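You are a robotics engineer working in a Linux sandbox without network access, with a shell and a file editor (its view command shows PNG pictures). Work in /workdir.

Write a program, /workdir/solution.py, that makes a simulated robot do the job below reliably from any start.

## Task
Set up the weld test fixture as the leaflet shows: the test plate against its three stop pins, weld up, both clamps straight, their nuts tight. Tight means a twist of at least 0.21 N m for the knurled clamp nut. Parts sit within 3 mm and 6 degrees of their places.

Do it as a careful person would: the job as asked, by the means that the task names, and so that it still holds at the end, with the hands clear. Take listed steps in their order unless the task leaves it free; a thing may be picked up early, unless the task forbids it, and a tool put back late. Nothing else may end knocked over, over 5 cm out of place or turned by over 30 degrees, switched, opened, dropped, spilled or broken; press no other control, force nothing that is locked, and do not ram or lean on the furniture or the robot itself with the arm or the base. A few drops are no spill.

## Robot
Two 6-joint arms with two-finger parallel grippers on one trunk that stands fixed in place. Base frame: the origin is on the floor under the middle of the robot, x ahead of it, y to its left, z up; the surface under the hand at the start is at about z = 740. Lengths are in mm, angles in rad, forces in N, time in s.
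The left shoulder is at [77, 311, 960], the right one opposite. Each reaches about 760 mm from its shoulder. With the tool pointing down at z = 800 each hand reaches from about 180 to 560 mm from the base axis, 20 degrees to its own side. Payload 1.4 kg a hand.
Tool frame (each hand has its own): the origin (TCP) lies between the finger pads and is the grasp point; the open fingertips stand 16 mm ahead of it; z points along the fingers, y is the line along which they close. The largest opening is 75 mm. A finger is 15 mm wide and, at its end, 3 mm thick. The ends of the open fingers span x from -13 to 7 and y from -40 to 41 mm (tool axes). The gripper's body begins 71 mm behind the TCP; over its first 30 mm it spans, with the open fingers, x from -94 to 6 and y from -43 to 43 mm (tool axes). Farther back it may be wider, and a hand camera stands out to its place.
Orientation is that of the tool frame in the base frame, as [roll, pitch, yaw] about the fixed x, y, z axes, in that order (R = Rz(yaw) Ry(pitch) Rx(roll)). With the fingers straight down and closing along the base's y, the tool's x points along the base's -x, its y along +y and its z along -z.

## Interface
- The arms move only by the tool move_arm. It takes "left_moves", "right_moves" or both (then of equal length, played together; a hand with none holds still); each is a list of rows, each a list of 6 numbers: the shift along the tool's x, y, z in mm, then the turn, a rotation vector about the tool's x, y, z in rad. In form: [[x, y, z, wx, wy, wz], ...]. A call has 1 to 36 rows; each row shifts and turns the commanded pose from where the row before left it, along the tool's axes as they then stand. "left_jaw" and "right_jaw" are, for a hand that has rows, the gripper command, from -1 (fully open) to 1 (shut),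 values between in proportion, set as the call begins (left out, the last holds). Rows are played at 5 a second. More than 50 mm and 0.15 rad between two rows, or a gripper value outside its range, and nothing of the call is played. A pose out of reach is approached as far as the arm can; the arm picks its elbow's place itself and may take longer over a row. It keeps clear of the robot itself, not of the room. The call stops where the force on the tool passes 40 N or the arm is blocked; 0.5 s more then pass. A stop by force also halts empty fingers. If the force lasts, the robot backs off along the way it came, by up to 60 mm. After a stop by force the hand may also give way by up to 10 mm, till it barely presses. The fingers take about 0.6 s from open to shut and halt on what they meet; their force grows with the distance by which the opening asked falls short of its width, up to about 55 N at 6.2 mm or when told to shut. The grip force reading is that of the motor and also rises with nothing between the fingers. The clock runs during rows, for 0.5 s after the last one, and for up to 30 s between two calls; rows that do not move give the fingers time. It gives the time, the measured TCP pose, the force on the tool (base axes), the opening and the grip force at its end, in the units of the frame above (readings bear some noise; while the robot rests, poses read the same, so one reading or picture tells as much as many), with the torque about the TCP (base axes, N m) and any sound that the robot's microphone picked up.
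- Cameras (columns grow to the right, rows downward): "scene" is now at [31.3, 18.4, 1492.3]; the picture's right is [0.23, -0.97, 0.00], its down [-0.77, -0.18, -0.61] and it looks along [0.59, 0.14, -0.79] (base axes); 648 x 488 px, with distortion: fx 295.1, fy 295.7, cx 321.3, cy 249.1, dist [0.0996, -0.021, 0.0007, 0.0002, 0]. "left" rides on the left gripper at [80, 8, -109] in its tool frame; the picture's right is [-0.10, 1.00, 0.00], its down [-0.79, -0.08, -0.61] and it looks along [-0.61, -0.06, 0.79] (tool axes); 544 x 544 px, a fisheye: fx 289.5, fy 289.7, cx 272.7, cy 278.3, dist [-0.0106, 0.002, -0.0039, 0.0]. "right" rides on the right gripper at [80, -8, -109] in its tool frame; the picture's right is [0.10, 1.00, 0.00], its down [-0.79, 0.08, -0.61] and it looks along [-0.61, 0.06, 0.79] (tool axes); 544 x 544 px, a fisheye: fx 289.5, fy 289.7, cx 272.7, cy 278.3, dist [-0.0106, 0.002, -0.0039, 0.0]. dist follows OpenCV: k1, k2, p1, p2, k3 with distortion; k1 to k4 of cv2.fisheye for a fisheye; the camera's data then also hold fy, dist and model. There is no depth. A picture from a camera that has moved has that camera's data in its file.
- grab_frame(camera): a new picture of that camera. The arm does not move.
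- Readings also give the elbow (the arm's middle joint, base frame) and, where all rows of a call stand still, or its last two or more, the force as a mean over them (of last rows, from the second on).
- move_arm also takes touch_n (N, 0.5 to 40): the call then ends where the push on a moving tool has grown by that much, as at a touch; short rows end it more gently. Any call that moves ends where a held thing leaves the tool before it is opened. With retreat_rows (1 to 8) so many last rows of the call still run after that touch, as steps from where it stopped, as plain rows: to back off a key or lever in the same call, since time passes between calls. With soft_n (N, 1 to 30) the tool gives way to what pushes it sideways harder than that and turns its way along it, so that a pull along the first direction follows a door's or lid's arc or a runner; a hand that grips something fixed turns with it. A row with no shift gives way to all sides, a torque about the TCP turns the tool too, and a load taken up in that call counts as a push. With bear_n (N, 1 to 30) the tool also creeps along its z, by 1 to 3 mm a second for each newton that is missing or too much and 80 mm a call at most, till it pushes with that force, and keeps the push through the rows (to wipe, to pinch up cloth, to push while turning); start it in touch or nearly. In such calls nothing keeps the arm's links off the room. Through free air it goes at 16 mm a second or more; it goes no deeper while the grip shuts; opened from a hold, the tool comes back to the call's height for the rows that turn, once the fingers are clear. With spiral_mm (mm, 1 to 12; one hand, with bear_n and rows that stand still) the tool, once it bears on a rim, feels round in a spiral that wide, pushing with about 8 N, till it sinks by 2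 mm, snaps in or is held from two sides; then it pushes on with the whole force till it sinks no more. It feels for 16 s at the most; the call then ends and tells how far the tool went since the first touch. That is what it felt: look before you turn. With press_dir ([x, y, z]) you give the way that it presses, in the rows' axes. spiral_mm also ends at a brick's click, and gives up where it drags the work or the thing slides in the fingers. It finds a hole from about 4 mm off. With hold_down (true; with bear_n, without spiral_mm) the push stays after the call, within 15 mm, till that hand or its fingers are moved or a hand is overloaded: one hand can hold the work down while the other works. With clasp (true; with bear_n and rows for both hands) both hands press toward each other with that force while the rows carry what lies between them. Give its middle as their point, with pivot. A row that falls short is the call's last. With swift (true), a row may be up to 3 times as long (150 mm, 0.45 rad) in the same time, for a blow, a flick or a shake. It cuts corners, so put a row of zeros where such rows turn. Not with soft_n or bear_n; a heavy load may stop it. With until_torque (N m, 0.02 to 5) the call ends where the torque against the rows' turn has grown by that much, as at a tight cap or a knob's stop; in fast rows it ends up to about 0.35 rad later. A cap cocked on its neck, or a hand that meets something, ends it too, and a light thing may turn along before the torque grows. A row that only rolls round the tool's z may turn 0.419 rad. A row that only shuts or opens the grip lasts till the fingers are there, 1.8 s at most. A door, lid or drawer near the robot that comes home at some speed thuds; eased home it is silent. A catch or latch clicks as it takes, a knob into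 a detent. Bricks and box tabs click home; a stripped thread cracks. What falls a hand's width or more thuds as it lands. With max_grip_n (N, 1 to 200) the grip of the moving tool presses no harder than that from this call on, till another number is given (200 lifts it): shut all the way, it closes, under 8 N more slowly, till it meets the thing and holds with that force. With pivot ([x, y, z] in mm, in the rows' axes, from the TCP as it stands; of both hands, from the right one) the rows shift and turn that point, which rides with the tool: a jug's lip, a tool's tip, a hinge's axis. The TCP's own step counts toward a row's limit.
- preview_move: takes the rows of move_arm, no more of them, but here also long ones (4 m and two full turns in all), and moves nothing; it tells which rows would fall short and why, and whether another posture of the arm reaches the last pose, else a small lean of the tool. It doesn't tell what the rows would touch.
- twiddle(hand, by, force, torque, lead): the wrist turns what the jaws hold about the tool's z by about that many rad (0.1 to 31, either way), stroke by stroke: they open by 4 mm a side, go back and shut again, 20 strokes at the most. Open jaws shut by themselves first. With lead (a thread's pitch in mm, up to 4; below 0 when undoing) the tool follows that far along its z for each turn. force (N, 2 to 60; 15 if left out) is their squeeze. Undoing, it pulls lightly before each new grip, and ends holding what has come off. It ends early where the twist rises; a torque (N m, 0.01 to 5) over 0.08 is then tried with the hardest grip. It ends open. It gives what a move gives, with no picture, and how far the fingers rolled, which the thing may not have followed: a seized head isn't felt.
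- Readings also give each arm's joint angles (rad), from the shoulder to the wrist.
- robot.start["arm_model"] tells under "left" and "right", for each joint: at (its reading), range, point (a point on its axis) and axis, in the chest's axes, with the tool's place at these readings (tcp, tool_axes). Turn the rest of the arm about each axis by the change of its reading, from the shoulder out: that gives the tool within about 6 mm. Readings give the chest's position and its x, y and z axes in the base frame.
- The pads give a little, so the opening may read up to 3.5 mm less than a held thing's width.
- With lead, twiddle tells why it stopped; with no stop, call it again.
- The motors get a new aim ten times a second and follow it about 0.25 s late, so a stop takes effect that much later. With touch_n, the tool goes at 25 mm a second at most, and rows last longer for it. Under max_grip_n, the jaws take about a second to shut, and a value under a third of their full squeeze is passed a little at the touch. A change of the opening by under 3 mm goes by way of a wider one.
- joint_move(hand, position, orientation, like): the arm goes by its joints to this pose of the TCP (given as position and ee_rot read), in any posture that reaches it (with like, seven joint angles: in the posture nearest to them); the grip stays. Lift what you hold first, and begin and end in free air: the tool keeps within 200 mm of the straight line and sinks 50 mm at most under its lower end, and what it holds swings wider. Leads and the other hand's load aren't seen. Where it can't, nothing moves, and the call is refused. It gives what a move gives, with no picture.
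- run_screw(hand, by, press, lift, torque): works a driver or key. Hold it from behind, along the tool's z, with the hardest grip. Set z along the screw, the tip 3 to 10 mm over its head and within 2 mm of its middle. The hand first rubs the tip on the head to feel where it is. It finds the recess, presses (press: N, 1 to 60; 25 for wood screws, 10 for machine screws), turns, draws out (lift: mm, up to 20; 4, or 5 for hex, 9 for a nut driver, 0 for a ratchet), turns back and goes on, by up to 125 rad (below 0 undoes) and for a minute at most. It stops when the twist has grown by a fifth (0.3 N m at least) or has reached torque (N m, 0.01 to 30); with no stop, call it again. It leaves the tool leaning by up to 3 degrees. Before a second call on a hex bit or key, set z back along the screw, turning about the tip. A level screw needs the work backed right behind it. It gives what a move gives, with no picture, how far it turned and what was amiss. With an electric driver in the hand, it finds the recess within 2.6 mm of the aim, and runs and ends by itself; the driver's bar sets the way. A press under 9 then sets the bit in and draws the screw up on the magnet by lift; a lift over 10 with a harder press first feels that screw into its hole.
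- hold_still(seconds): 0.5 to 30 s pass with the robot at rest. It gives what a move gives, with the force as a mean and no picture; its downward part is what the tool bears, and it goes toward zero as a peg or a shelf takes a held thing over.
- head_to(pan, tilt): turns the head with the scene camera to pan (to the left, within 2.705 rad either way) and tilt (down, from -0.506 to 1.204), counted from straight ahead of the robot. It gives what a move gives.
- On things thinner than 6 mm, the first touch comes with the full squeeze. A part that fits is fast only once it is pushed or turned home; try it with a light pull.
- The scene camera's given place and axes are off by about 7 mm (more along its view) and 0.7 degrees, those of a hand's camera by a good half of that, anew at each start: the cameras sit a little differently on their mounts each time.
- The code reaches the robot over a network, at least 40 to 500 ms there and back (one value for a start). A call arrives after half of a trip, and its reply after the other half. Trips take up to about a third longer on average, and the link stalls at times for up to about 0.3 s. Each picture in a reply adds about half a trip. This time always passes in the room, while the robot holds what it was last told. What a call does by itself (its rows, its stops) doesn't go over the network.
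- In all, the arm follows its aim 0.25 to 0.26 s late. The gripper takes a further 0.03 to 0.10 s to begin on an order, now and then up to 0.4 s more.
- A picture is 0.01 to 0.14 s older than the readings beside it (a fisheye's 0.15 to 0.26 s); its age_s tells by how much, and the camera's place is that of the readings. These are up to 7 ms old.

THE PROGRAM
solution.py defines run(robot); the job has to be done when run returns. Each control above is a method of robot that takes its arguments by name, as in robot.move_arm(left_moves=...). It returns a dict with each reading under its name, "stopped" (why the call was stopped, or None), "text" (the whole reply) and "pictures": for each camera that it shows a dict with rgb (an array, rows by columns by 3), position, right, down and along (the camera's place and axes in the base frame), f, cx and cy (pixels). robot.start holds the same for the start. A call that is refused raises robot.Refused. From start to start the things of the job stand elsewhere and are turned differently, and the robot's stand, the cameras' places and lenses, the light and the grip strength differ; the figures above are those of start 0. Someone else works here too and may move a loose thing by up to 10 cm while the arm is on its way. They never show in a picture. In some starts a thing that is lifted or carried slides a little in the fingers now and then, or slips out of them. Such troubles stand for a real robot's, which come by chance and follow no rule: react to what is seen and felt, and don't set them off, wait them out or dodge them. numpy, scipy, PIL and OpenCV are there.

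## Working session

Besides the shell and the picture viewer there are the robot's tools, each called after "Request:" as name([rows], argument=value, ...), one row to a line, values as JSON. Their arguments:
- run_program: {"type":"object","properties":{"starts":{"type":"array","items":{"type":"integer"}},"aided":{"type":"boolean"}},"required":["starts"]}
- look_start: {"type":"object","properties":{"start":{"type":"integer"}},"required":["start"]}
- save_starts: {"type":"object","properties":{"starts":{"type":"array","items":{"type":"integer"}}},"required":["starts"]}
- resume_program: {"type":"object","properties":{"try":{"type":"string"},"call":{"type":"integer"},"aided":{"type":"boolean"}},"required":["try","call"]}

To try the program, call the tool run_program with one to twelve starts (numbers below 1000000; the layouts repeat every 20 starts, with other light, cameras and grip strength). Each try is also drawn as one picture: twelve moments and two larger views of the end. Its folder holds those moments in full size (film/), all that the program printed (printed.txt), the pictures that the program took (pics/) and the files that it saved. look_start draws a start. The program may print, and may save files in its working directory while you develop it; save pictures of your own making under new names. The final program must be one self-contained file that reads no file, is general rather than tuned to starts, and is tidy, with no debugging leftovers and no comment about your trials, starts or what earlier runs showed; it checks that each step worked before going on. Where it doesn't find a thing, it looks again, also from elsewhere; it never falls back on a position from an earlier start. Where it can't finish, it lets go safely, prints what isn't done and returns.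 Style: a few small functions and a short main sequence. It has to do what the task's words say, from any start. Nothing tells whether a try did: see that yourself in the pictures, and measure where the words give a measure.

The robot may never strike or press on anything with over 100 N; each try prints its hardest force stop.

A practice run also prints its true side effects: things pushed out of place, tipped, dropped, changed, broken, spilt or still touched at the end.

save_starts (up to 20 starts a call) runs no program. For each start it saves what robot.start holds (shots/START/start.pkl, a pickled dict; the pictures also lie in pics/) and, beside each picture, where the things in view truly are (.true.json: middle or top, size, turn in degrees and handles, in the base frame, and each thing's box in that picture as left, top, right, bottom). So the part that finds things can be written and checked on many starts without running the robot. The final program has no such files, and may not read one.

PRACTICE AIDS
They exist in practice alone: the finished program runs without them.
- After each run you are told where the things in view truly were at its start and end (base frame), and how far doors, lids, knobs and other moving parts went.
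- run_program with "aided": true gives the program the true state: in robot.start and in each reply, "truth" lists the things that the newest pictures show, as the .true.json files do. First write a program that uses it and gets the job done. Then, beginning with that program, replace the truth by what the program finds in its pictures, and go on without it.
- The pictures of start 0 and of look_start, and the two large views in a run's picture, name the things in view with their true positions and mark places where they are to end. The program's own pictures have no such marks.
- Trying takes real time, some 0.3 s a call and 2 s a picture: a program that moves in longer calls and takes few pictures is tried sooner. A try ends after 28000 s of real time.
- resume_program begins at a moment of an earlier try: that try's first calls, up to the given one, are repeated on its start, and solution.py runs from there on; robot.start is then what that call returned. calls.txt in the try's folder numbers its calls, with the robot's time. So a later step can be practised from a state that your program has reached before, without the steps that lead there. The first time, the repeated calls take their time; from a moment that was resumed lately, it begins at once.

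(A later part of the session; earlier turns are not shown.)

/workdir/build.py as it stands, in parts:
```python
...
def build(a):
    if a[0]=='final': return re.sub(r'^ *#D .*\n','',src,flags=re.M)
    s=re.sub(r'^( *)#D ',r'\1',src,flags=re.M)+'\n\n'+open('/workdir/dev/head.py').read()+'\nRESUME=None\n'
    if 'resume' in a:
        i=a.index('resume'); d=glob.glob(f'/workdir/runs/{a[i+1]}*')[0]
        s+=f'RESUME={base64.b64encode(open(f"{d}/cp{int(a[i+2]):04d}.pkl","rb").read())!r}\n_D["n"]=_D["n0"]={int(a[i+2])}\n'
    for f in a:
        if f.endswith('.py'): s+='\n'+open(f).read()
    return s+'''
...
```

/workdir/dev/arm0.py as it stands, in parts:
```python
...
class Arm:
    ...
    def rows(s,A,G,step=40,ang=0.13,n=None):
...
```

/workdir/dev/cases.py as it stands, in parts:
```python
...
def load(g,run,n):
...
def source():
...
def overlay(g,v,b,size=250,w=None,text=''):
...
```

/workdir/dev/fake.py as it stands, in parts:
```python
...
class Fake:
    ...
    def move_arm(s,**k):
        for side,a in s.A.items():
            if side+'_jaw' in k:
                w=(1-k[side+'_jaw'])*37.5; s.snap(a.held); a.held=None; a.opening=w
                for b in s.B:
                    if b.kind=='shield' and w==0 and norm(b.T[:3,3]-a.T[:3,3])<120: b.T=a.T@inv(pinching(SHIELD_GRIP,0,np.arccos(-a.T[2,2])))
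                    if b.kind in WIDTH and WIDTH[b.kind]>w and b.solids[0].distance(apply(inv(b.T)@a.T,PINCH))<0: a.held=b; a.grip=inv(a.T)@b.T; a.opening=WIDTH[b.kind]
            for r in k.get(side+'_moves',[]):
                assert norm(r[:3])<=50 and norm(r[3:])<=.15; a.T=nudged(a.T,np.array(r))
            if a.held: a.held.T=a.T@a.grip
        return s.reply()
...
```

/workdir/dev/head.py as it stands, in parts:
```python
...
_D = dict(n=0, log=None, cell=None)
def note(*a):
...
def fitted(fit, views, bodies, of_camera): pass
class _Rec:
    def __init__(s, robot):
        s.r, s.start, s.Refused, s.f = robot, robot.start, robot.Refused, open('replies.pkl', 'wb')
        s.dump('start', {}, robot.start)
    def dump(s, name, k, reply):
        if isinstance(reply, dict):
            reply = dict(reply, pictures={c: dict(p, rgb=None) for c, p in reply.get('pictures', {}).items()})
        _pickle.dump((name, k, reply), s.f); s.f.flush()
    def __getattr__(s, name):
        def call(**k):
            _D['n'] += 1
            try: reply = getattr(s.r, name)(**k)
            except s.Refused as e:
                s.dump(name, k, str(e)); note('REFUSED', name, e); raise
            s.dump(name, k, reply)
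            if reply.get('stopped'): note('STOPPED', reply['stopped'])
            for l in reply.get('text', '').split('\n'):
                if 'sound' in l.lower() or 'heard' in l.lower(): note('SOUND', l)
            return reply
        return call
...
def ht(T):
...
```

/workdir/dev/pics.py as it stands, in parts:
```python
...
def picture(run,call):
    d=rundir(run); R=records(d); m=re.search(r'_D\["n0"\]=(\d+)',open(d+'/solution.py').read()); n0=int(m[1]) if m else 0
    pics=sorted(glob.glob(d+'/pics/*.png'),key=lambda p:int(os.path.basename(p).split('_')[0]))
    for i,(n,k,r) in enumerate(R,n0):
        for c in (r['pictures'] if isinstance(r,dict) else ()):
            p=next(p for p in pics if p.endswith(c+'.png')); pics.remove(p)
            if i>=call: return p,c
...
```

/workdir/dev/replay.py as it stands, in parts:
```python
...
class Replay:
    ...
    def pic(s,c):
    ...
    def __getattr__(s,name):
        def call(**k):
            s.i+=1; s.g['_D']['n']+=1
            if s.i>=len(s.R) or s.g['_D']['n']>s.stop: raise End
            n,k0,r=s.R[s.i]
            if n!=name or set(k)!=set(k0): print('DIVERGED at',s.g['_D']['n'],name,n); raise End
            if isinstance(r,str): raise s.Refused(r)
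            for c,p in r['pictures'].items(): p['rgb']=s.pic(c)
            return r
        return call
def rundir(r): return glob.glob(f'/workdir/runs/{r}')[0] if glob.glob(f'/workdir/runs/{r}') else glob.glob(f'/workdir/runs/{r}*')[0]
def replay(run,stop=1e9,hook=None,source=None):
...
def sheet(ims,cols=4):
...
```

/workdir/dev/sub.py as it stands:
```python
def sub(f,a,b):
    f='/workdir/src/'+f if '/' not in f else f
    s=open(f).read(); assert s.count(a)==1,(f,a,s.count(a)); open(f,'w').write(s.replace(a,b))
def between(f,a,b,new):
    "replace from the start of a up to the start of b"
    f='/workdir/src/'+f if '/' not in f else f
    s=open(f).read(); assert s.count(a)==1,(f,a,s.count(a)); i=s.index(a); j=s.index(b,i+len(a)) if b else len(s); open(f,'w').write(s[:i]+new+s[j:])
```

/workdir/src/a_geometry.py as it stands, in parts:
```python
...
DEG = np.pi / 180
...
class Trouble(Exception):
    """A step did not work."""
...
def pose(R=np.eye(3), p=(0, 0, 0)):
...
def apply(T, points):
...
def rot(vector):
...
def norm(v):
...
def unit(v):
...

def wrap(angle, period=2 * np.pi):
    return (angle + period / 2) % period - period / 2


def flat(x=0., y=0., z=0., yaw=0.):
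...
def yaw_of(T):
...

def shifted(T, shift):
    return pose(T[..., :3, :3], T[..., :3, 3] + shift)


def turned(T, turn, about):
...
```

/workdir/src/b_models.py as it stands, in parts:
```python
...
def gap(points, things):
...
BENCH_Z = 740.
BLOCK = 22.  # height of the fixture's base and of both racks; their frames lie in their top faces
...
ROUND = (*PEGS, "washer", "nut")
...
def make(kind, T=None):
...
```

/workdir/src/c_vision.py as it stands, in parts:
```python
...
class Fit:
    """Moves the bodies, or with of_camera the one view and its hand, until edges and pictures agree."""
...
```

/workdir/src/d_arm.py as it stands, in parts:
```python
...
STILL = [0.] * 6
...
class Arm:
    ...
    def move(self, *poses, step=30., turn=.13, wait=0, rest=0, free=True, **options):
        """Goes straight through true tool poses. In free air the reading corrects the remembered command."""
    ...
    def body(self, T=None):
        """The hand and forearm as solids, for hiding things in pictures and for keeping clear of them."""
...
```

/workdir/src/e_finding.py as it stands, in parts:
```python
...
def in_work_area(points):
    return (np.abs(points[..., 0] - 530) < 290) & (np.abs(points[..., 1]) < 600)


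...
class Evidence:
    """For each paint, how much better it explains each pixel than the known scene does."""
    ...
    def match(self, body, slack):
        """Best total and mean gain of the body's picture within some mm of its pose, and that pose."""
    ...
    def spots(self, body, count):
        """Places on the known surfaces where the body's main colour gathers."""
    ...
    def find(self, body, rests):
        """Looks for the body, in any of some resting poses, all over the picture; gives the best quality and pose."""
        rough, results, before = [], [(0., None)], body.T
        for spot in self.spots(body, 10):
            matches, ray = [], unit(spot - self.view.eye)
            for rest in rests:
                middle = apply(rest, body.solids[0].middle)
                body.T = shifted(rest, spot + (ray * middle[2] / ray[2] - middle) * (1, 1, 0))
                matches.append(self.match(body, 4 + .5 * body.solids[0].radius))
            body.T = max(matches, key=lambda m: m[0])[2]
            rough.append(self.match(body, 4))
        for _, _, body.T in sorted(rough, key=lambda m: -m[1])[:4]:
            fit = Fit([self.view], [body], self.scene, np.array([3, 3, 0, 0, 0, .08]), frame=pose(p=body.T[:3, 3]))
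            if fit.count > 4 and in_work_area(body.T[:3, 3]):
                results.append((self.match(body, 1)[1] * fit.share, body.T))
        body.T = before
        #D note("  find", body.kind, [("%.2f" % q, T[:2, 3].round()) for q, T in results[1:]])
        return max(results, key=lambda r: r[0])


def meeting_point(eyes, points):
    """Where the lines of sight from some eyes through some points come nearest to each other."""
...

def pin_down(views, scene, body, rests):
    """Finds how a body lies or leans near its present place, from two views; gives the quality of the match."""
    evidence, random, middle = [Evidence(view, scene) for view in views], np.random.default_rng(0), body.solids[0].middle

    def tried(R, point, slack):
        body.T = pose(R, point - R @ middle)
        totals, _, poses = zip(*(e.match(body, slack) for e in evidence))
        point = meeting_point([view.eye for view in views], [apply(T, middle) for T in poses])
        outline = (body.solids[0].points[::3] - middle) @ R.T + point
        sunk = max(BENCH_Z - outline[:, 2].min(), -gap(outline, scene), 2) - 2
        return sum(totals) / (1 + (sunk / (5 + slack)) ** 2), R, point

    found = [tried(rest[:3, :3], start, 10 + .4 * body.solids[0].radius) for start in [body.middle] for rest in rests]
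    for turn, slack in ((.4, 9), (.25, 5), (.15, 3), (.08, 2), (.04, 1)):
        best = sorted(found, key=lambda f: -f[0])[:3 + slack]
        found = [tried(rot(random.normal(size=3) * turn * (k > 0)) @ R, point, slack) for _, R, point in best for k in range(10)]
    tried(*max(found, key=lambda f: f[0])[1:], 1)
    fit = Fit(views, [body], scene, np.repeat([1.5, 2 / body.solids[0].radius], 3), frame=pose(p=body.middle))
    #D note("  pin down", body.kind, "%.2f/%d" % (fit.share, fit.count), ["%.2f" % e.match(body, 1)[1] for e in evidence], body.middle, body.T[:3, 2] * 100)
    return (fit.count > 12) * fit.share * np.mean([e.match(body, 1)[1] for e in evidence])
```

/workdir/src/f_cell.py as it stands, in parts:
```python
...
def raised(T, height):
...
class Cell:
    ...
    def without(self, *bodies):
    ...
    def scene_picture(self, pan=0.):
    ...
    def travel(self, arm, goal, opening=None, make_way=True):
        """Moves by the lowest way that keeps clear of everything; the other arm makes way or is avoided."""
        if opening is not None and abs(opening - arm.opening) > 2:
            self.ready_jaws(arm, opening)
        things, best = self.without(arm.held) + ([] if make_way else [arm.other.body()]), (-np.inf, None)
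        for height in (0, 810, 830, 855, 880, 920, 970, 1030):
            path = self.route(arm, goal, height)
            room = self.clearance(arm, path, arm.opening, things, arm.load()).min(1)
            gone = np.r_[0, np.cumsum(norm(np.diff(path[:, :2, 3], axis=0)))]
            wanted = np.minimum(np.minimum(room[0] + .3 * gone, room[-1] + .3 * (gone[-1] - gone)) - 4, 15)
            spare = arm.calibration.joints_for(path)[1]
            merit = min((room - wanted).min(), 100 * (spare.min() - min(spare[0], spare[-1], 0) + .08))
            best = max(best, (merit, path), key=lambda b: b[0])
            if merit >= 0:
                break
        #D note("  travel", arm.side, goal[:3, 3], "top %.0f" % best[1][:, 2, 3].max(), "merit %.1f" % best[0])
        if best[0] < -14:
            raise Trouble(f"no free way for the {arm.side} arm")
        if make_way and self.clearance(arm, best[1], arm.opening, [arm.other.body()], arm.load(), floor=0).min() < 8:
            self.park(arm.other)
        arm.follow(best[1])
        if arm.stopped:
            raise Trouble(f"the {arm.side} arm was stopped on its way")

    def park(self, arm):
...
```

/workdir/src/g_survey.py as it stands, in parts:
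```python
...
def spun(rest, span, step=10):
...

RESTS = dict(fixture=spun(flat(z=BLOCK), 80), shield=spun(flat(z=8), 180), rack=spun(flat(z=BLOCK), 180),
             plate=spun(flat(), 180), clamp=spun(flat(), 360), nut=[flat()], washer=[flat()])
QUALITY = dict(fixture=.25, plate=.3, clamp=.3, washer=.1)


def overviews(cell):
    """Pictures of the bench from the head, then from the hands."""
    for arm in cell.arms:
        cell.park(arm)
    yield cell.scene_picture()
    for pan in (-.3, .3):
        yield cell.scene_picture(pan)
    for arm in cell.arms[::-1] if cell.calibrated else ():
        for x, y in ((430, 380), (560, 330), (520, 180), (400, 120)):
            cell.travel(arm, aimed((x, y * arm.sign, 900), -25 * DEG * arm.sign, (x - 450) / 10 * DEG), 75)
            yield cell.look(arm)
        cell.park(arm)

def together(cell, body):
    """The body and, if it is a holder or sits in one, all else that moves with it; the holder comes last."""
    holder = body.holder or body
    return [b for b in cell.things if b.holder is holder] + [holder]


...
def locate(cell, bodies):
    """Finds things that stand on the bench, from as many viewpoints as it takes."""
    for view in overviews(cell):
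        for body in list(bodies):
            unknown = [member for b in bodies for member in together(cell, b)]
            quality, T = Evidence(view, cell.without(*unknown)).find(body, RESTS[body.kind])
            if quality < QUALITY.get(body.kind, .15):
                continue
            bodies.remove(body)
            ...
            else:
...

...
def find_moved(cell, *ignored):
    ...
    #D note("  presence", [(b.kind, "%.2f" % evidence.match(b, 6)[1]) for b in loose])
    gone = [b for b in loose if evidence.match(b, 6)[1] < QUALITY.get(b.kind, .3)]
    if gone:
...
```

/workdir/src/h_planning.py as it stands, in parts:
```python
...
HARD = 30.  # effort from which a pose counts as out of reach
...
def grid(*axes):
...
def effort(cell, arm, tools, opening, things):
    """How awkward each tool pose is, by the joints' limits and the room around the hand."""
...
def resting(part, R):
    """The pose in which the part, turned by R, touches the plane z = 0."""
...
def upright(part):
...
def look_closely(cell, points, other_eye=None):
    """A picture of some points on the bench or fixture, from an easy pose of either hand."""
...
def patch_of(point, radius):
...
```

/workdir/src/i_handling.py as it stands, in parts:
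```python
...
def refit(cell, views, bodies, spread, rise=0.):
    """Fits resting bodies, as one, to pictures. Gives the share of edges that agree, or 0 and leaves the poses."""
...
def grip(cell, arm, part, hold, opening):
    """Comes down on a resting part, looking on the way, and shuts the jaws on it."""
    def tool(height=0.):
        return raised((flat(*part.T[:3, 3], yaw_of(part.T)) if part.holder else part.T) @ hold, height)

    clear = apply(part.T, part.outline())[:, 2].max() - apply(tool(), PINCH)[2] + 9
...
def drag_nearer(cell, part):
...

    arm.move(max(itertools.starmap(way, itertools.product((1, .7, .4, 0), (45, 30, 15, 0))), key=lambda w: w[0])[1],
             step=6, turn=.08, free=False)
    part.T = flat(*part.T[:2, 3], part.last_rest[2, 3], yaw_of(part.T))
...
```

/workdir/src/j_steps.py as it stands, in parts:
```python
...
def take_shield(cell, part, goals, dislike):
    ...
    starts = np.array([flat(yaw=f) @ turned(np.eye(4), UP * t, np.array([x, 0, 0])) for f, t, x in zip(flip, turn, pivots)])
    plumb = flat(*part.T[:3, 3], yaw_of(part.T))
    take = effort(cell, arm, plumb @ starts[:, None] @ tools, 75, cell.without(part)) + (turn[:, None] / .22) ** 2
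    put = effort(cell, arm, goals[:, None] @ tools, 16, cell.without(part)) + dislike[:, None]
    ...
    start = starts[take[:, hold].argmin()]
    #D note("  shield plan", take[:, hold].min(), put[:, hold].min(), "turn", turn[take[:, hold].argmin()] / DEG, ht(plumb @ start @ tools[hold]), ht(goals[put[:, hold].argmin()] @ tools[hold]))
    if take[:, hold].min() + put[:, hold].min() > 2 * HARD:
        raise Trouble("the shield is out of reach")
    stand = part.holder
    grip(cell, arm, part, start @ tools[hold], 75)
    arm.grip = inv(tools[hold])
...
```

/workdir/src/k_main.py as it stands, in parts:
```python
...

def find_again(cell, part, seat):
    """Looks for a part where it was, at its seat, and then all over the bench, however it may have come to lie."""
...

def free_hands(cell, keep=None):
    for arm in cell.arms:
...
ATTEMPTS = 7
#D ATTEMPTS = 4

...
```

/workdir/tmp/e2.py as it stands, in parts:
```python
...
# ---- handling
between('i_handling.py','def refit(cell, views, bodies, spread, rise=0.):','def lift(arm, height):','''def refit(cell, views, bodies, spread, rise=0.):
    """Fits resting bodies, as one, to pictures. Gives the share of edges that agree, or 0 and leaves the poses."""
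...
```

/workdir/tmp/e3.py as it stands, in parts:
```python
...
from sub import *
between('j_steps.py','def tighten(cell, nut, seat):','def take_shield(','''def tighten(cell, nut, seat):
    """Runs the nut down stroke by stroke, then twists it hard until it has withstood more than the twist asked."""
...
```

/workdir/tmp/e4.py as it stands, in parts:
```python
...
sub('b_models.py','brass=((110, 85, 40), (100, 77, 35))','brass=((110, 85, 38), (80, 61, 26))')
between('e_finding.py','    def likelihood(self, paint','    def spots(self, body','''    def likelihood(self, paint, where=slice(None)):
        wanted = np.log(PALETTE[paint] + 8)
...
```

View /workdir/tmp/a.png

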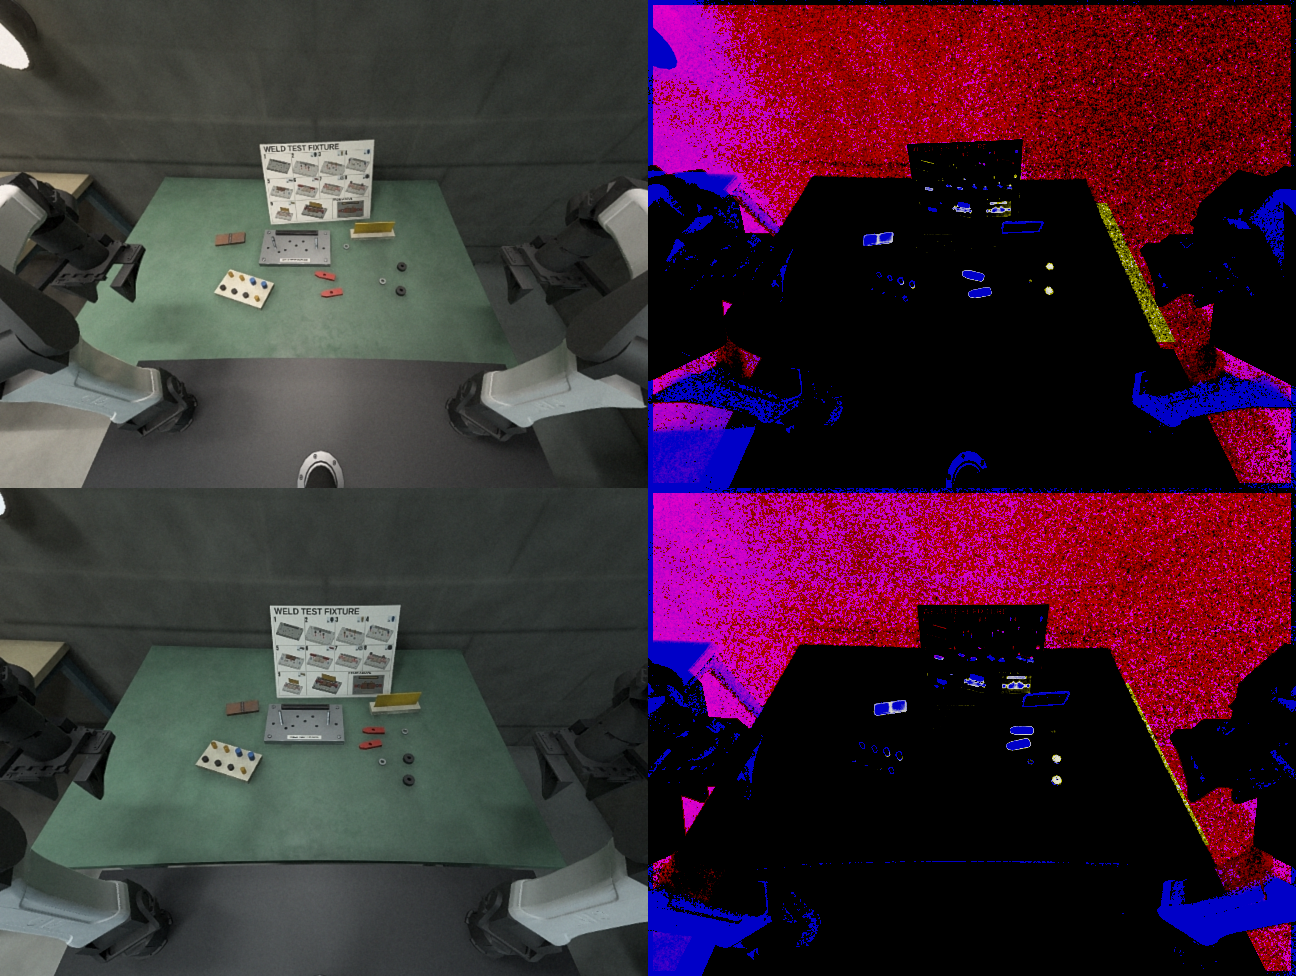

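```bash
cd /workdir && cat > tmp/e5.py <<'EOF'
import sys; sys.path.insert(0,'dev')
from sub import *
sub('e_finding.py','(np.abs(points[..., 1]) < 600)','(np.abs(points[..., 1]) < 520) & (points[..., 2] < BENCH_Z + 75)')
between('e_finding.py','        rough, results, before =','        body.T = before','''        results, before = [(0., None)], body.T
        for spot in self.spots(body, 7):
            matches, ray = [], unit(spot - self.view.eye)
            for rest in rests:
                middle = apply(rest, body.solids[0].middle)
                body.T = shifted(rest, spot + (ray * middle[2] / ray[2] - middle) * (1, 1, 0))
                matches.append(self.match(body, 4 + .5 * body.solids[0].radius))
            body.T = max(matches, key=lambda m: m[0])[2]
            _, gain, body.T = self.match(body, 4)
            if gain > max(quality for quality, _ in results):
                fit = Fit([self.view], [body], self.scene, np.array([3, 3, 0, 0, 0, .08]), frame=pose(p=body.T[:3, 3]))
                if fit.count > 4 and in_work_area(body.T[:3, 3]):
                    results.append((self.match(body, 1)[1] * fit.share, body.T))
''')
between('g_survey.py','RESTS = dict(','def together(','''RESTS = dict(fixture=spun(flat(z=BLOCK), 80), shield=spun(flat(z=8), 180), rack=spun(flat(z=BLOCK), 180),
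             plate=spun(flat(), 180), clamp=spun(flat(), 360), nut=[flat()], washer=[flat()])
QUALITY = dict(fixture=.3, plate=.3, clamp=.3, shield=.17, rack=.17, nut=.17, washer=.13)


def overviews(cell):
    """Pictures of the bench from the head, then from the hands."""
    for arm in cell.arms:
        cell.park(arm)
    for pan in (0, -.3, .3):
        yield cell.scene_picture(pan)
    for y, x in itertools.product((-260, 0, 260), (400, 620)) if cell.calibrated else ():
        yield look_closely(cell, patch_of((x, y, BENCH_Z), 130))


''')
sub('g_survey.py','QUALITY.get(body.kind, .15)','QUALITY[body.kind]')
sub('g_survey.py','QUALITY.get(b.kind, .3)','1.4 * QUALITY[b.kind]')
between('k_main.py','def find_again(cell, part, seat):','def free_hands(','''def tumbles(part):
    """The ways in which a dropped part may lie on a level face."""
    def lying(x, y, span):
        return spun(resting(part, rot((x * DEG, y * DEG, 0))), span, 18)

    if part.kind in ROUND:
        return lying(0, 0, 2) + lying(0, 180, 2) + lying(0, 90, 360)
    span = 360 if part.kind == "clamp" else 180
    return lying(0, 0, span) + lying(90, 0, span) * (part.kind != "plate")


def is_there(cell, part):
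    """Looks at where the part seems to be from two sides, and if it is there, learns how it lies."""
    points = patch_of(part.middle, .8 * part.solids[0].radius)
    first = look_closely(cell, points)
    quality = pin_down([first, look_closely(cell, points, first.eye)], cell.things, part, tumbles(part))
    if part.kind in ("clamp", "washer", "shield") and part.T[2, 2] < 0:
        part.T = turned(part.T, part.T[:3, 0] * np.pi, part.middle)  # these are the same either way up
    return quality > .17


def find_again(cell, part, seat):
    """Looks for a part where it was, at its seat, and then all over the bench, however it may have come to lie."""
    views, refuted, last_seen, rest = [], [], part.T, part.T if part.last_rest is None else part.last_rest
    cell.things = cell.without(part)
    views.append(look_closely(cell, patch_of((*last_seen[:2, 3], BENCH_Z + BLOCK), 70)))
    for part.T in (rest, seat):
        if norm(part.T[:2, 3] - last_seen[:2, 3]) < 25 and refit(cell, views, [part], 3., 2.) > .7:
            return cell.things.append(part)
    part.holder = None
    for view in itertools.chain(views, overviews(cell)):
        quality, T = Evidence(view, cell.things + refuted).find(part, tumbles(part))
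        if quality > .1:
            part.T = T
            refuted.append(make(part.kind, T))
            if is_there(cell, part):
                #D note("  FOUND", part.T[:3, 3], part.T[:3, 2] * 100)
                return cell.things.append(part)
    part.T = last_seen
    raise Trouble(f"the {part.kind} is not to be found")


def is_at(seat, part):
    """Whether the part lies so near its seat that the second half of its step can bring it home."""
    across, above, lean = dict(plate=(15, 2.8, 3), nut=(3, 12, 8), shield=(10, 10, 9)).get(part.kind, (2.8, 2.8, 9))
    offset = part.T[:3, 3] - seat[:3, 3]
    return part.T[2, 2] > np.cos(lean * DEG) and norm(offset[:2]) < across and -2.8 < offset[2] < above


''')
EOF
python3 tmp/e5.py
cat > tmp/tlost.py <<'EOF'
"""tlost.py RUN:kind:n1[:n2] ... : find in view n1, pin down with both"""
import sys,time; sys.path.insert(0,'dev')
from cases import *
g=source(); globals().update({k:v for k,v in g.items() if k[0]!='_'}); g['note']=lambda *a: print(*a)
ims=[]
for a in sys.argv[1:]:
    run,kind,*ns=a.split(':'); L=[load(g,run,int(n)) for n in ns]; cell=L[0][0]; views=[l[1] for l in L]
    b=make(kind); t0=time.time(); q,b.T=Evidence(views[0],cell.things).find(b,tumbles(b)); t1=time.time()
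    if b.T is None: continue
    q2=pin_down(views[-2:],cell.things,b,tumbles(b)); print(a,'%.2f %.2f'%(q,q2),'%.0fs %.0fs'%(t1-t0,time.time()-t1))
    ims+=[overlay(g,v,b,text=a[4:]+' %.2f'%q2) for v in views[-2:]]
sheet(ims,6)
EOF
./lg 010_start4 214 245 | cut -c1-120; ./lg 010_start4 301 320| cut -c1-120;  ./lg 010_start4 910 965| cut -c1-120
```

```text
214   measure pin 1.5 0.34/19 [ 1.5 -0.3  1.7  0.1  0.5  0. ]
214   measure pin 5 0.34/19 [ 1.5 -0.3  1.8  0.3  0.7  0. ]
214   measure pin 12 0.34/19 [ 1.5 -0.3  1.8  0.6  0.9  0.2]
214 TROUBLE the pin has shifted in the fingers ['do_step', 'set_round', 'mate', 'hover', 'measure']
217   set down [ 6.9 -5.5  6.6 -1.6 -1.9 -0.1] [-0.5 -0.3  5.6]
230   refit pin 0.31/16 [ 0.2 -0.  -0.2 -0.  -0.  -0. ] [400.2  -0.  751.8]
233   refit pin 0.13/6 [ 0.6  2.2 -1.1 -0.   0.  -0. ] [538.2  51.  760.9]
233   find pin [('0.46', array([418., -16.])), ('0.46', array([418., -16.])), ('0.39', array([743.,  88.]))]
238   find pin [('0.45', array([752., -35.])), ('0.52', array([417.,   2.])), ('0.52', array([417.,   2.]))]
241   FOUND [416.9   2.5 740. ] [0. 0. 1.]
241   plan pin right take 0.1 on 1.1 direct 1.2 from [417   2 750] h40 t39 to [538  49 771] h48 t39 True
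245   refit pin 0.41/24 [-0.2 -1.4  1.2 -0.  -0.   0. ] [416.7   1.  741.2]
245 TROUBLE the pin is not where it was ['do_step', 'set_round', 'bring', 'grip']
301 STOPPED stopped in row 8 (left hand): the held thing left the tool; the commanded pose is now the measured one
310   refit post 0.10/6 [-0.1 -0.3 -0.3 -0.   0.   0. ] [576.6 227.4 857.9]
314   refit post 0.08/4 [-0.8  3.7  0.8 -0.   0.  -0. ] [ 555.9 -115.8  762.8]
314   find post [('0.41', array([514., 262.])), ('0.41', array([514., 262.])), ('0.41', array([514., 262.])), ('0.06', a
317   find post [('0.59', array([514., 262.])), ('0.59', array([514., 262.])), ('0.15', array([511., 248.]))]
320   FOUND [514.2 262.4 771.9] [-0.4 -0.9 -0. ]
320   plan post left take 7.6 on 7.7 direct 42.4 from [506 243 775] h-113 t24 to [383 -13 752] h-144 t24 False
910 STOPPED stopped in row 8 (right hand): the held thing left the tool; the commanded pose is now the measured one
918   refit shield 0.07/6 [ 1.  -0.4 -1.5 -0.  -0.2 -0.5] [ 659.9 -237.5  806.9]
921   refit shield 0.08/4 [-1.1  1.4 -4.5  0.4 -0.6 -0.6] [626.1 -12.  757.5]
921   find shield [('0.40', array([ 655., -352.])), ('0.46', array([ 661., -328.]))]
924   find shield []
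924   find shield []
927   find shield [('0.70', array([ 656., -332.])), ('0.39', array([ 666., -306.]))]
930   find shield []
932   find shield [('0.46', array([ 653., -329.])), ('0.10', array([ 676., -282.]))]
935   find shield []
937   find shield [('0.65', array([ 657., -328.])), ('0.56', array([ 653., -340.]))]
940   find shield []
943   find shield []
946   find shield [('0.19', array([ 652., -305.])), ('0.34', array([ 653., -322.]))]
949   find shield [('0.42', array([ 663., -329.]))]
952   FOUND [ 662.7 -329.2  748. ] [ 0. -0.  1.]
952   shield plan 2.781433523362673 3.7631797121840513 turn -14.999999999999998 [ 629 -377  806] h60 t69 [617 -71 832] h
955   refit shield 0.23/13 [-3.   0.6  1.5  2.   3.1  9.7] [ 659.7 -328.6  749.5]
955 TROUBLE the shield is not where it was ['do_step', 'set_shield', 'take_shield', 'grip']
961   refit shield 0.66/37 [-0.6  1.9 -0.3  0.1 -0.9 -1.1] [ 662.1 -327.3  747.7]
961   shield plan 2.5368640314799746 3.7642242011699603 turn -13.0 [ 630 -376  806] h61 t69 [617 -71 832] h86 t69
964   refit shield 0.21/11 [-2.   3.2  1.7  2.3  3.8 10.6] [ 660.2 -324.1  749.4]
964 TROUBLE the shield is not where it was ['do_step', 'set_shield', 'take_shield', 'grip']
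```

```bash
cd /workdir && rm -f tmp/a.png && python3 tmp/tlost.py 010_start4:pin:230:238 010_start4:post:310:317 010_start4:shield:918:927 010_start5:button:145:151 010_start5:button:216:239 010_start3:plate:331:340 010_start15:plate:364:370 010_start4:shield:927:937 2>&1 | cut -c1-200
```

```text
  find pin [('0.68', array([409.,  -8.]))]
  pin down pin 0.95/106 ['0.70', '0.76'] [408.6  -7.  764.1] [  0.4  -0.3 100. ]
010_start4:pin:230:238 0.68 0.69 0s 1s
  find post [('0.15', array([508., 248.])), ('0.72', array([514., 262.]))]
  pin down post 0.96/109 ['0.80', '0.76'] [509.6 250.2 770.8] [-37.7 -92.5  -3.7]
010_start4:post:310:317 0.72 0.74 0s 1s
  find shield [('0.47', array([ 680., -326.]))]
  pin down shield 0.65/56 ['0.78', '0.53'] [ 635.3 -324.2  811. ] [ 79.4 -57.3  20.2]
010_start4:shield:918:927 0.47 0.43 0s 2s
  find button [('0.45', array([490., 306.])), ('0.45', array([490., 306.])), ('0.45', array([490., 306.]))]
  pin down button 0.83/86 ['0.57', '0.59'] [489.5 306.  747. ] [   1.1   -0.3 -100. ]
010_start5:button:145:151 0.45 0.48 0s 1s
  find button [('0.40', array([340., -41.])), ('0.40', array([340., -41.])), ('0.40', array([340., -41.]))]
  pin down button 0.62/45 ['0.60', '0.47'] [339.3 -33.9 750.1] [-42.8  16.1  88.9]
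010_start5:button:216:239 0.40 0.33 0s 1s
  find plate [('0.36', array([566.,  27.])), ('0.34', array([566.,  27.]))]
  pin down plate 0.75/249 ['0.85', '0.87'] [550.5  39.1 785.6] [16.5 -6.1 98.4]
010_start3:plate:331:340 0.36 0.65 0s 3s
  find plate [('0.37', array([582.,  -6.])), ('0.36', array([582., -11.]))]
  pin down plate 0.66/209 ['0.84', '0.85'] [563.9   4.  785.3] [13.9 -7.3 98.8]
010_start15:plate:364:370 0.37 0.55 0s 3s
  find shield [('0.70', array([ 663., -336.]))]
  pin down shield 0.92/43 ['0.73', '0.73'] [ 647.7 -327.2  795.7] [ 87.8 -47.6   3.8]
010_start4:shield:927:937 0.70 0.67 1s 2s
```

View /workdir/tmp/a.png

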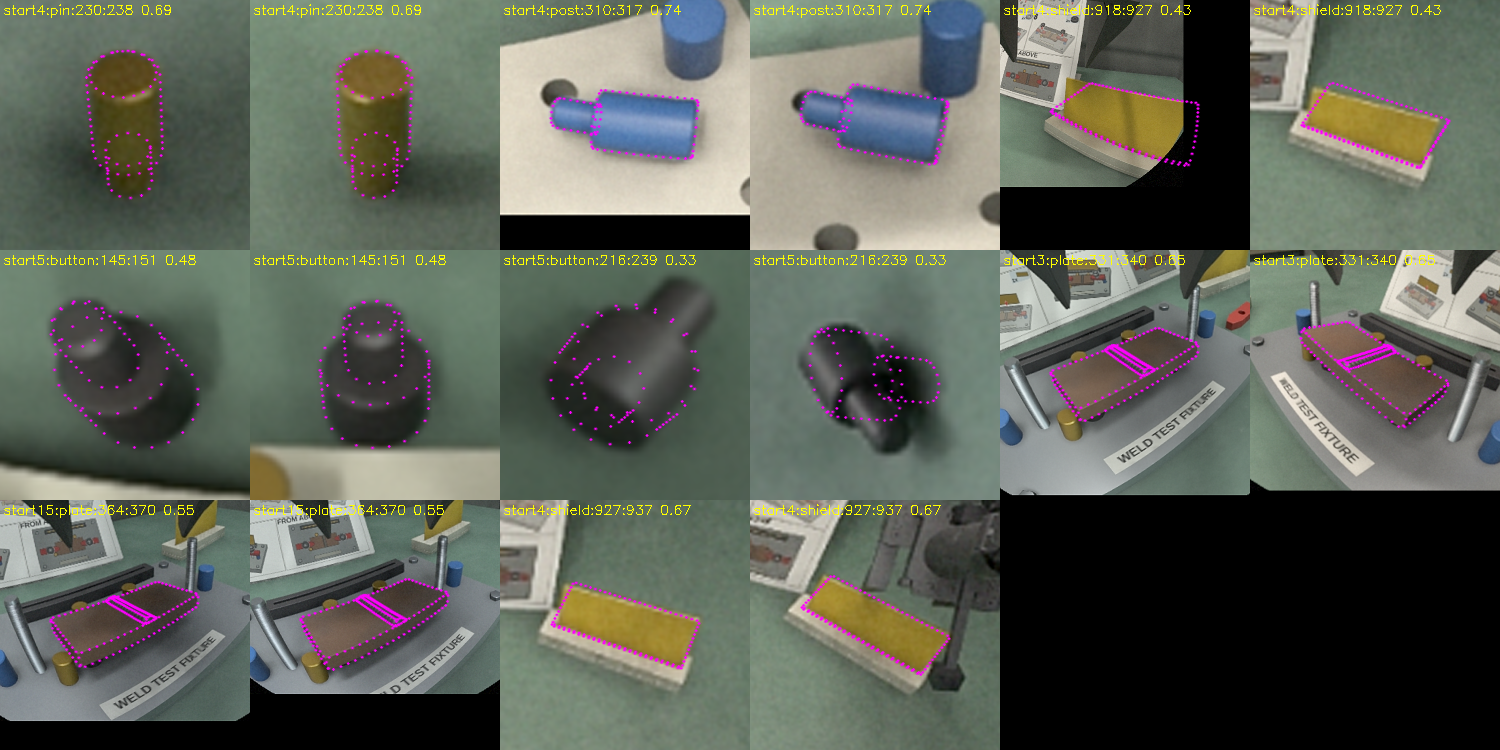

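```bash
cd /workdir && cat > tmp/e6.py <<'EOF'
import sys; sys.path.insert(0,'dev')
from sub import *
between('e_finding.py','def pin_down(views, scene, body, rests):',None,'''def pin_down(views, scene, body, rests):
    """Finds how a body lies or leans near its present place, from two views; gives the quality of the match."""
    evidence, random = [Evidence(view, scene) for view in views], np.random.default_rng(0)
    solid, start = body.solids[0], body.middle

    def tried(R, point, slack):
        body.T = pose(R, point - R @ solid.middle)
        totals, _, poses = zip(*(e.match(body, slack) for e in evidence))
        point = meeting_point([view.eye for view in views], [apply(T, solid.middle) for T in poses])
        outline = (solid.points[::3] - solid.middle) @ R.T + point
        room = min(outline[:, 2].min() - BENCH_Z, gap(outline, scene))
        return sum(totals) / (1 + (max(-2 - room, room - 14, 0) / (5 + 2 * slack)) ** 2), R, point

    def refined(R, point, boldness):
        for turn, slack in ((.4, 9), (.25, 5), (.15, 3), (.15, 3), (.08, 2), (.04, 1)):
            turns = [np.zeros(3), *random.normal(size=(14 * boldness, 3)) * turn]
            merit, R, point = best_of(tried(rot(t) @ R, point, slack) for t in turns)
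        body.T = pose(R, point - R @ solid.middle)
        fit = Fit(views, [body], scene, np.repeat([1.5, 1.5 / solid.radius], 3), frame=pose(p=point))
        quality = (fit.count > 12) * fit.share * np.mean([e.match(body, 1)[1] for e in evidence])
        return merit * fit.share * (1 - .08 * boldness), quality, body.T

    seeds = sorted((tried(rest[:3, :3], start, 10 + .4 * solid.radius) for rest in rests), key=lambda seed: -seed[0])
    _, quality, body.T = best_of(refined(R, point, boldness) for _, R, point in seeds[:6] for boldness in (0, 1))
    #D note("  pin down", body.kind, "%.2f" % quality, body.middle, body.T[:3, 2] * 100)
    return quality


''')
sub('a_geometry.py','''def wrap(angle''','''def best_of(candidates):
    """The candidate whose first entry is the greatest."""
    return max(candidates, key=lambda candidate: candidate[0])


def wrap(angle''')
sub('e_finding.py','max(matches, key=lambda m: m[0])[2]','best_of(matches)[2]')
sub('e_finding.py','max(quality for quality, _ in results)','best_of(results)[0]')
sub('e_finding.py','max(results, key=lambda r: r[0])','best_of(results)')
sub('f_cell.py','max(best, (merit, path), key=lambda b: b[0])','best_of([best, (merit, path)])')
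sub('i_handling.py','''    arm.move(max(itertools.starmap(way, itertools.product((1, .7, .4, 0), (45, 30, 15, 0))), key=lambda w: w[0])[1],
             step=6, turn=.08, free=False)''','''    arm.move(best_of(map(way, *grid((1, .7, .4, 0), (45, 30, 15, 0))))[1], step=6, turn=.08, free=False)''')
EOF
python3 tmp/e6.py; rm -f tmp/a.png && python3 tmp/tlost.py 010_start4:pin:230:238 010_start4:shield:918:927 010_start5:button:216:239 010_start3:plate:331:340  010_start4:shield:927:937 010_start4:shield:949:961 2>&1 | cut -c1-200 | grep -v find
```

```text
  pin down pin 0.69 [408.6  -7.  764.2] [  0.2  -0.4 100. ]
010_start4:pin:230:238 0.68 0.69 0s 2s
  pin down shield 0.50 [ 642.  -331.4  796.9] [-17.8   2.1  98.4]
010_start4:shield:918:927 0.47 0.50 0s 4s
  pin down button 0.34 [338.5 -33.2 751. ] [-3.9 99.9  3.4]
010_start5:button:216:239 0.40 0.34 0s 2s
  pin down plate 0.58 [549.7  39.1 785.8] [14.1 -5.3 98.9]
010_start3:plate:331:340 0.36 0.58 0s 5s
  pin down shield 0.68 [ 658.3 -334.4  782.9] [ 86.5 -49.9   4.3]
010_start4:shield:927:937 0.70 0.68 0s 3s
```

View /workdir/tmp/a.png

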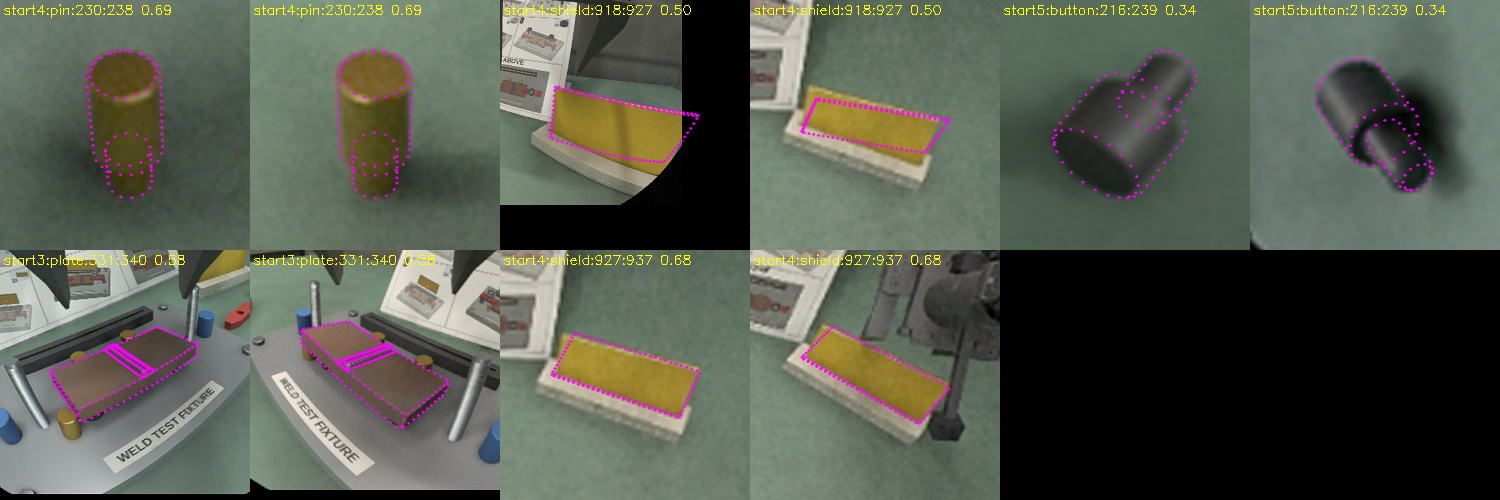

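```bash
cd /workdir && cat > tmp/e7.py <<'EOF'
import sys; sys.path.insert(0,'dev')
from sub import *
sub('e_finding.py','''    solid, start = body.solids[0], body.middle
''','''    solid, start, may_sink = body.solids[0], body.middle, 14 if body.kind == "shield" else 2
''')
sub('e_finding.py','''        room = min(outline[:, 2].min() - BENCH_Z, gap(outline, scene))
        return sum(totals) / (1 + (max(-2 - room, room - 14, 0) / (5 + 2 * slack)) ** 2), R, point''','''        room = min(outline[:, 2].min() - BENCH_Z + 2, gap(outline, scene) + may_sink)
        return sum(totals) / (1 + (max(-room, room - 16, 0) / (5 + 2 * slack)) ** 2), R, point''')
sub('e_finding.py','''        fit = Fit(views, [body], scene, np.repeat([1.5, 1.5 / solid.radius], 3), frame=pose(p=point))
''','''        for spread in (2.5, 1.2):
            fit = Fit(views, [body], scene, np.repeat([spread, .7 * spread / solid.radius], 3), frame=pose(p=point))
''')
sub('i_handling.py','''    def tool(height=0.):
        return raised((flat(*part.T[:3, 3], yaw_of(part.T)) if part.holder else part.T) @ hold, height)
''','''    def tool(height=0.):
        return raised((plumb(part.T) if part.holder or part.kind == "shield" else part.T) @ hold, height)
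''')
sub('a_geometry.py','''def shifted(T, shift):''','''def plumb(T):
    return flat(*T[:3, 3], yaw_of(T))


def shifted(T, shift):''')
sub('j_steps.py','''    plumb = flat(*part.T[:3, 3], yaw_of(part.T))
    take = effort(cell, arm, plumb @ starts''','''    take = effort(cell, arm, plumb(part.T) @ starts''')
sub('j_steps.py','ht(plumb @ start','ht(plumb(part.T) @ start')
sub('j_steps.py','''    if take[:, hold].min() + put[:, hold].min() > 2 * HARD:
        raise Trouble("the shield is out of reach")
    stand = part.holder
''','''    if take[:, hold].min() + put[:, hold].min() > 2 * HARD or not upright(part):
        raise Trouble("the shield cannot be gripped as it lies")
    stand = next((b for b in cell.things if b.kind == "stand" and norm(b.T[:2, 3] - part.T[:2, 3]) < 45), None)
''')
sub('/workdir/dev/replay.py','''            for c,p in r['pictures'].items(): p['rgb']=s.pic(c)
            return r''','''            for c,p in r['pictures'].items(): p['rgb']=s.pic(c)
            s.g['_D']['n']+=r.get('extra',0)
            return r''')
sub('/workdir/dev/pics.py','''    for i,(n,k,r) in enumerate(R,n0):
''','''    i=n0-1
    for n,k,r in R:
        i+=1+(r.get('extra',0) if isinstance(r,dict) else 0)
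''')
sub('/workdir/dev/head.py','''            try: reply = getattr(s.r, name)(**k)''','''            try: reply = inject(s.r, name, k) or getattr(s.r, name)(**k)''')
sub('/workdir/dev/head.py','''class _Rec:''','''def inject(robot, name, k): pass
class _Rec:''')
sub('k_main.py','#D ATTEMPTS = 4','#D ATTEMPTS = 5')
EOF
python3 tmp/e7.py
cat > dev/drop.py <<'EOF'
# practice only: lets go of carried parts now and then
import sys as _sys
DROP = dict(button=.45, pin=.35, post=.4, plate=.6, clamp=.5, washer=.5, nut=.5, shield=.5)
def inject(robot, name, k):
    if name != 'move_arm': return
    f, names, arm = _sys._getframe(), [], None
    while f:
        names.append(f.f_code.co_name)
        if names[-1] == 'play': arm = f.f_locals['self']
        f = f.f_back
    if 'follow' not in names or not arm.held or 'put_aside' in names: return
    rng = _D.setdefault('rng', np.random.default_rng(int(abs(sum(robot.start['left_position']) + sum(robot.start['right_ft_force'])) * 100)))
    first = id(arm.held) not in _D.setdefault('carried', set()); _D['carried'].add(id(arm.held))
    if rng.random() > DROP[arm.held.kind] * first: return
    key, jaw = arm.side + '_moves', arm.side + '_jaw'; rows = k[key]; i = int(rng.integers(1, max(len(rows) - 2, 2)))
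    robot.move_arm(**{key: rows[:i]})
    r0 = robot.move_arm(**{key: rows[i:i + 3], jaw: float(np.clip(1 - (arm.opening + 6) / 37.5, -1, 1))})
    reply = robot.move_arm(**{key: [STILL] * 4, jaw: 1.})
    _D['n'] += 2; note('INJECT', arm.held.kind, i, len(rows), reply[arm.side + '_position'], reply[arm.side + '_grip_width'])
    return dict(reply, stopped='injected', extra=2)
EOF
python3 dev/fake.py 0; tail -5 tmp/fake.log; grep -E "TROUBLE|Error" tmp/fake.log | head
```

```text
Trying again: the clamp is not where it was.
Trying again: the clamp is not to be found.
Trying again: the clamp is not to be found.
Trying again: the clamp is not to be found.
Trying again: the clamp is not to be found.
Stopped: the clamp could not be set. Not done: clamp, washer, washer, nut, nut, shield
0   look left False [0. 0. 0. 0. 0. 0.]
0   find clamp []
0 TROUBLE the clamp is not to be found ['do_step', 'recover', 'find_again']
0   travel right [ 260. -460.  990.] top 990 merit 10.0
0   travel left [260. 460. 990.] top 990 merit 10.0
0 TROUBLE the clamp is not where it was ['do_step', 'set_clamp', 'bring', 'drag_nearer', 'grip']
0 TROUBLE the clamp is not to be found ['do_step', 'recover', 'find_again']
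0 TROUBLE the clamp is not to be found ['do_step', 'recover', 'find_again']
0 TROUBLE the clamp is not to be found ['do_step', 'recover', 'find_again']
0 TROUBLE the clamp is not to be found ['do_step', 'recover', 'find_again']
```

```bash
cd /workdir && grep -n -B22 -A8 -m1 TROUBLE tmp/fake.log | grep -v -E "travel| look " | cut -c1-170
```

```text
365-0   measure clamp 0.7 0 0 0.95/90 [-0. -0. -0. -0.  0.  0.]
366-0   hover [-0.1  0.1 43.9  0.   0.   0. ] [0. 0. 0.]
367-0   down [-0.  -0.  33.9  0.   0.  -0. ] [0. 0. 0.]
368-0   home [ 0.  -0.1 -2.1  0.   0.  -0. ] [0. 0. 0.]
371-0   refit clamp 0.21/25 [ 1.1 -0.9  0.  -0.   0.   1.4] [611.8 120.1 788. ]
372-0   refit clamp 0.94/129 [-0.  -0.  -0.  -0.   0.   2.5] [610.7 121.1 788. ]
373-0   clamp [-0.  -0.  -0.  -0.   0.   2.5]
374-0   RESULT clamp [-0.  -0.  -0.  -0.   0.   2.5]
375-0 CHECKPOINT clamp
376-0 STEP clamp [  0. -78.  26.]
377-0   drag 3.7949489411675006 [0 0 4] h-18 t42
381-0   refit clamp 0.99/93 [ 0.1  0.  -0.1 -0.   0.  -0. ] [ 623.  -182.2  739.9]
384-0   refit clamp 0.99/84 [ 0.  -0.   0.2  0.  -0.  -0. ] [ 623.  -182.3  740.1]
385-0   at grasp [-0.   0.  -0.1  0.   0.  -0. ] [0. 0. 0.]
386-0   closed [-0.   0.  -0.1  0.   0.  -0. ] [0. 0. 0.] 3.0
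387:0 TROUBLE the clamp is not where it was ['do_step', 'set_clamp', 'bring', 'drag_nearer', 'grip']
389-0   presence [('shield', '-0.90'), ('rack', '0.90'), ('nut', '0.60'), ('nut', '0.57'), ('washer', '0.52'), ('washer', '0.41')]
390-0   find shield [('0.27', array([ 593., -111.]))]
391-0   MOVED shield [-108.   130.2    0.    -0.     0.    -0.6]
394-0   refit clamp 0.08/8 [-2.4 -1.  -0.3 -0.   0.   1.8] [ 620.6 -183.3  739.8]
395-0   find clamp []
```

```bash
cd /workdir && sed -i "s/norm(b.T\[:3,3\]-a.T\[:3,3\])<120:/norm(b.T[:3,3]-a.T[:3,3])<120 and a.T[2,3]>790 and a.T[1,3]<-150:/" dev/fake.py && (python3 dev/fake.py 0; grep -E "TROUBLE|Error" tmp/fake.log | head -3; python3 build.py dev dev/drop.py; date)
```

```text
Trying again: a nut does not get tight.
Trying again: a nut does not get tight.
The fixture is set up.
0 TROUBLE a nut does not get tight ['do_step', 'tighten']
0 TROUBLE a nut does not get tight ['do_step', 'tighten']
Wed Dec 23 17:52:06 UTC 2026
```

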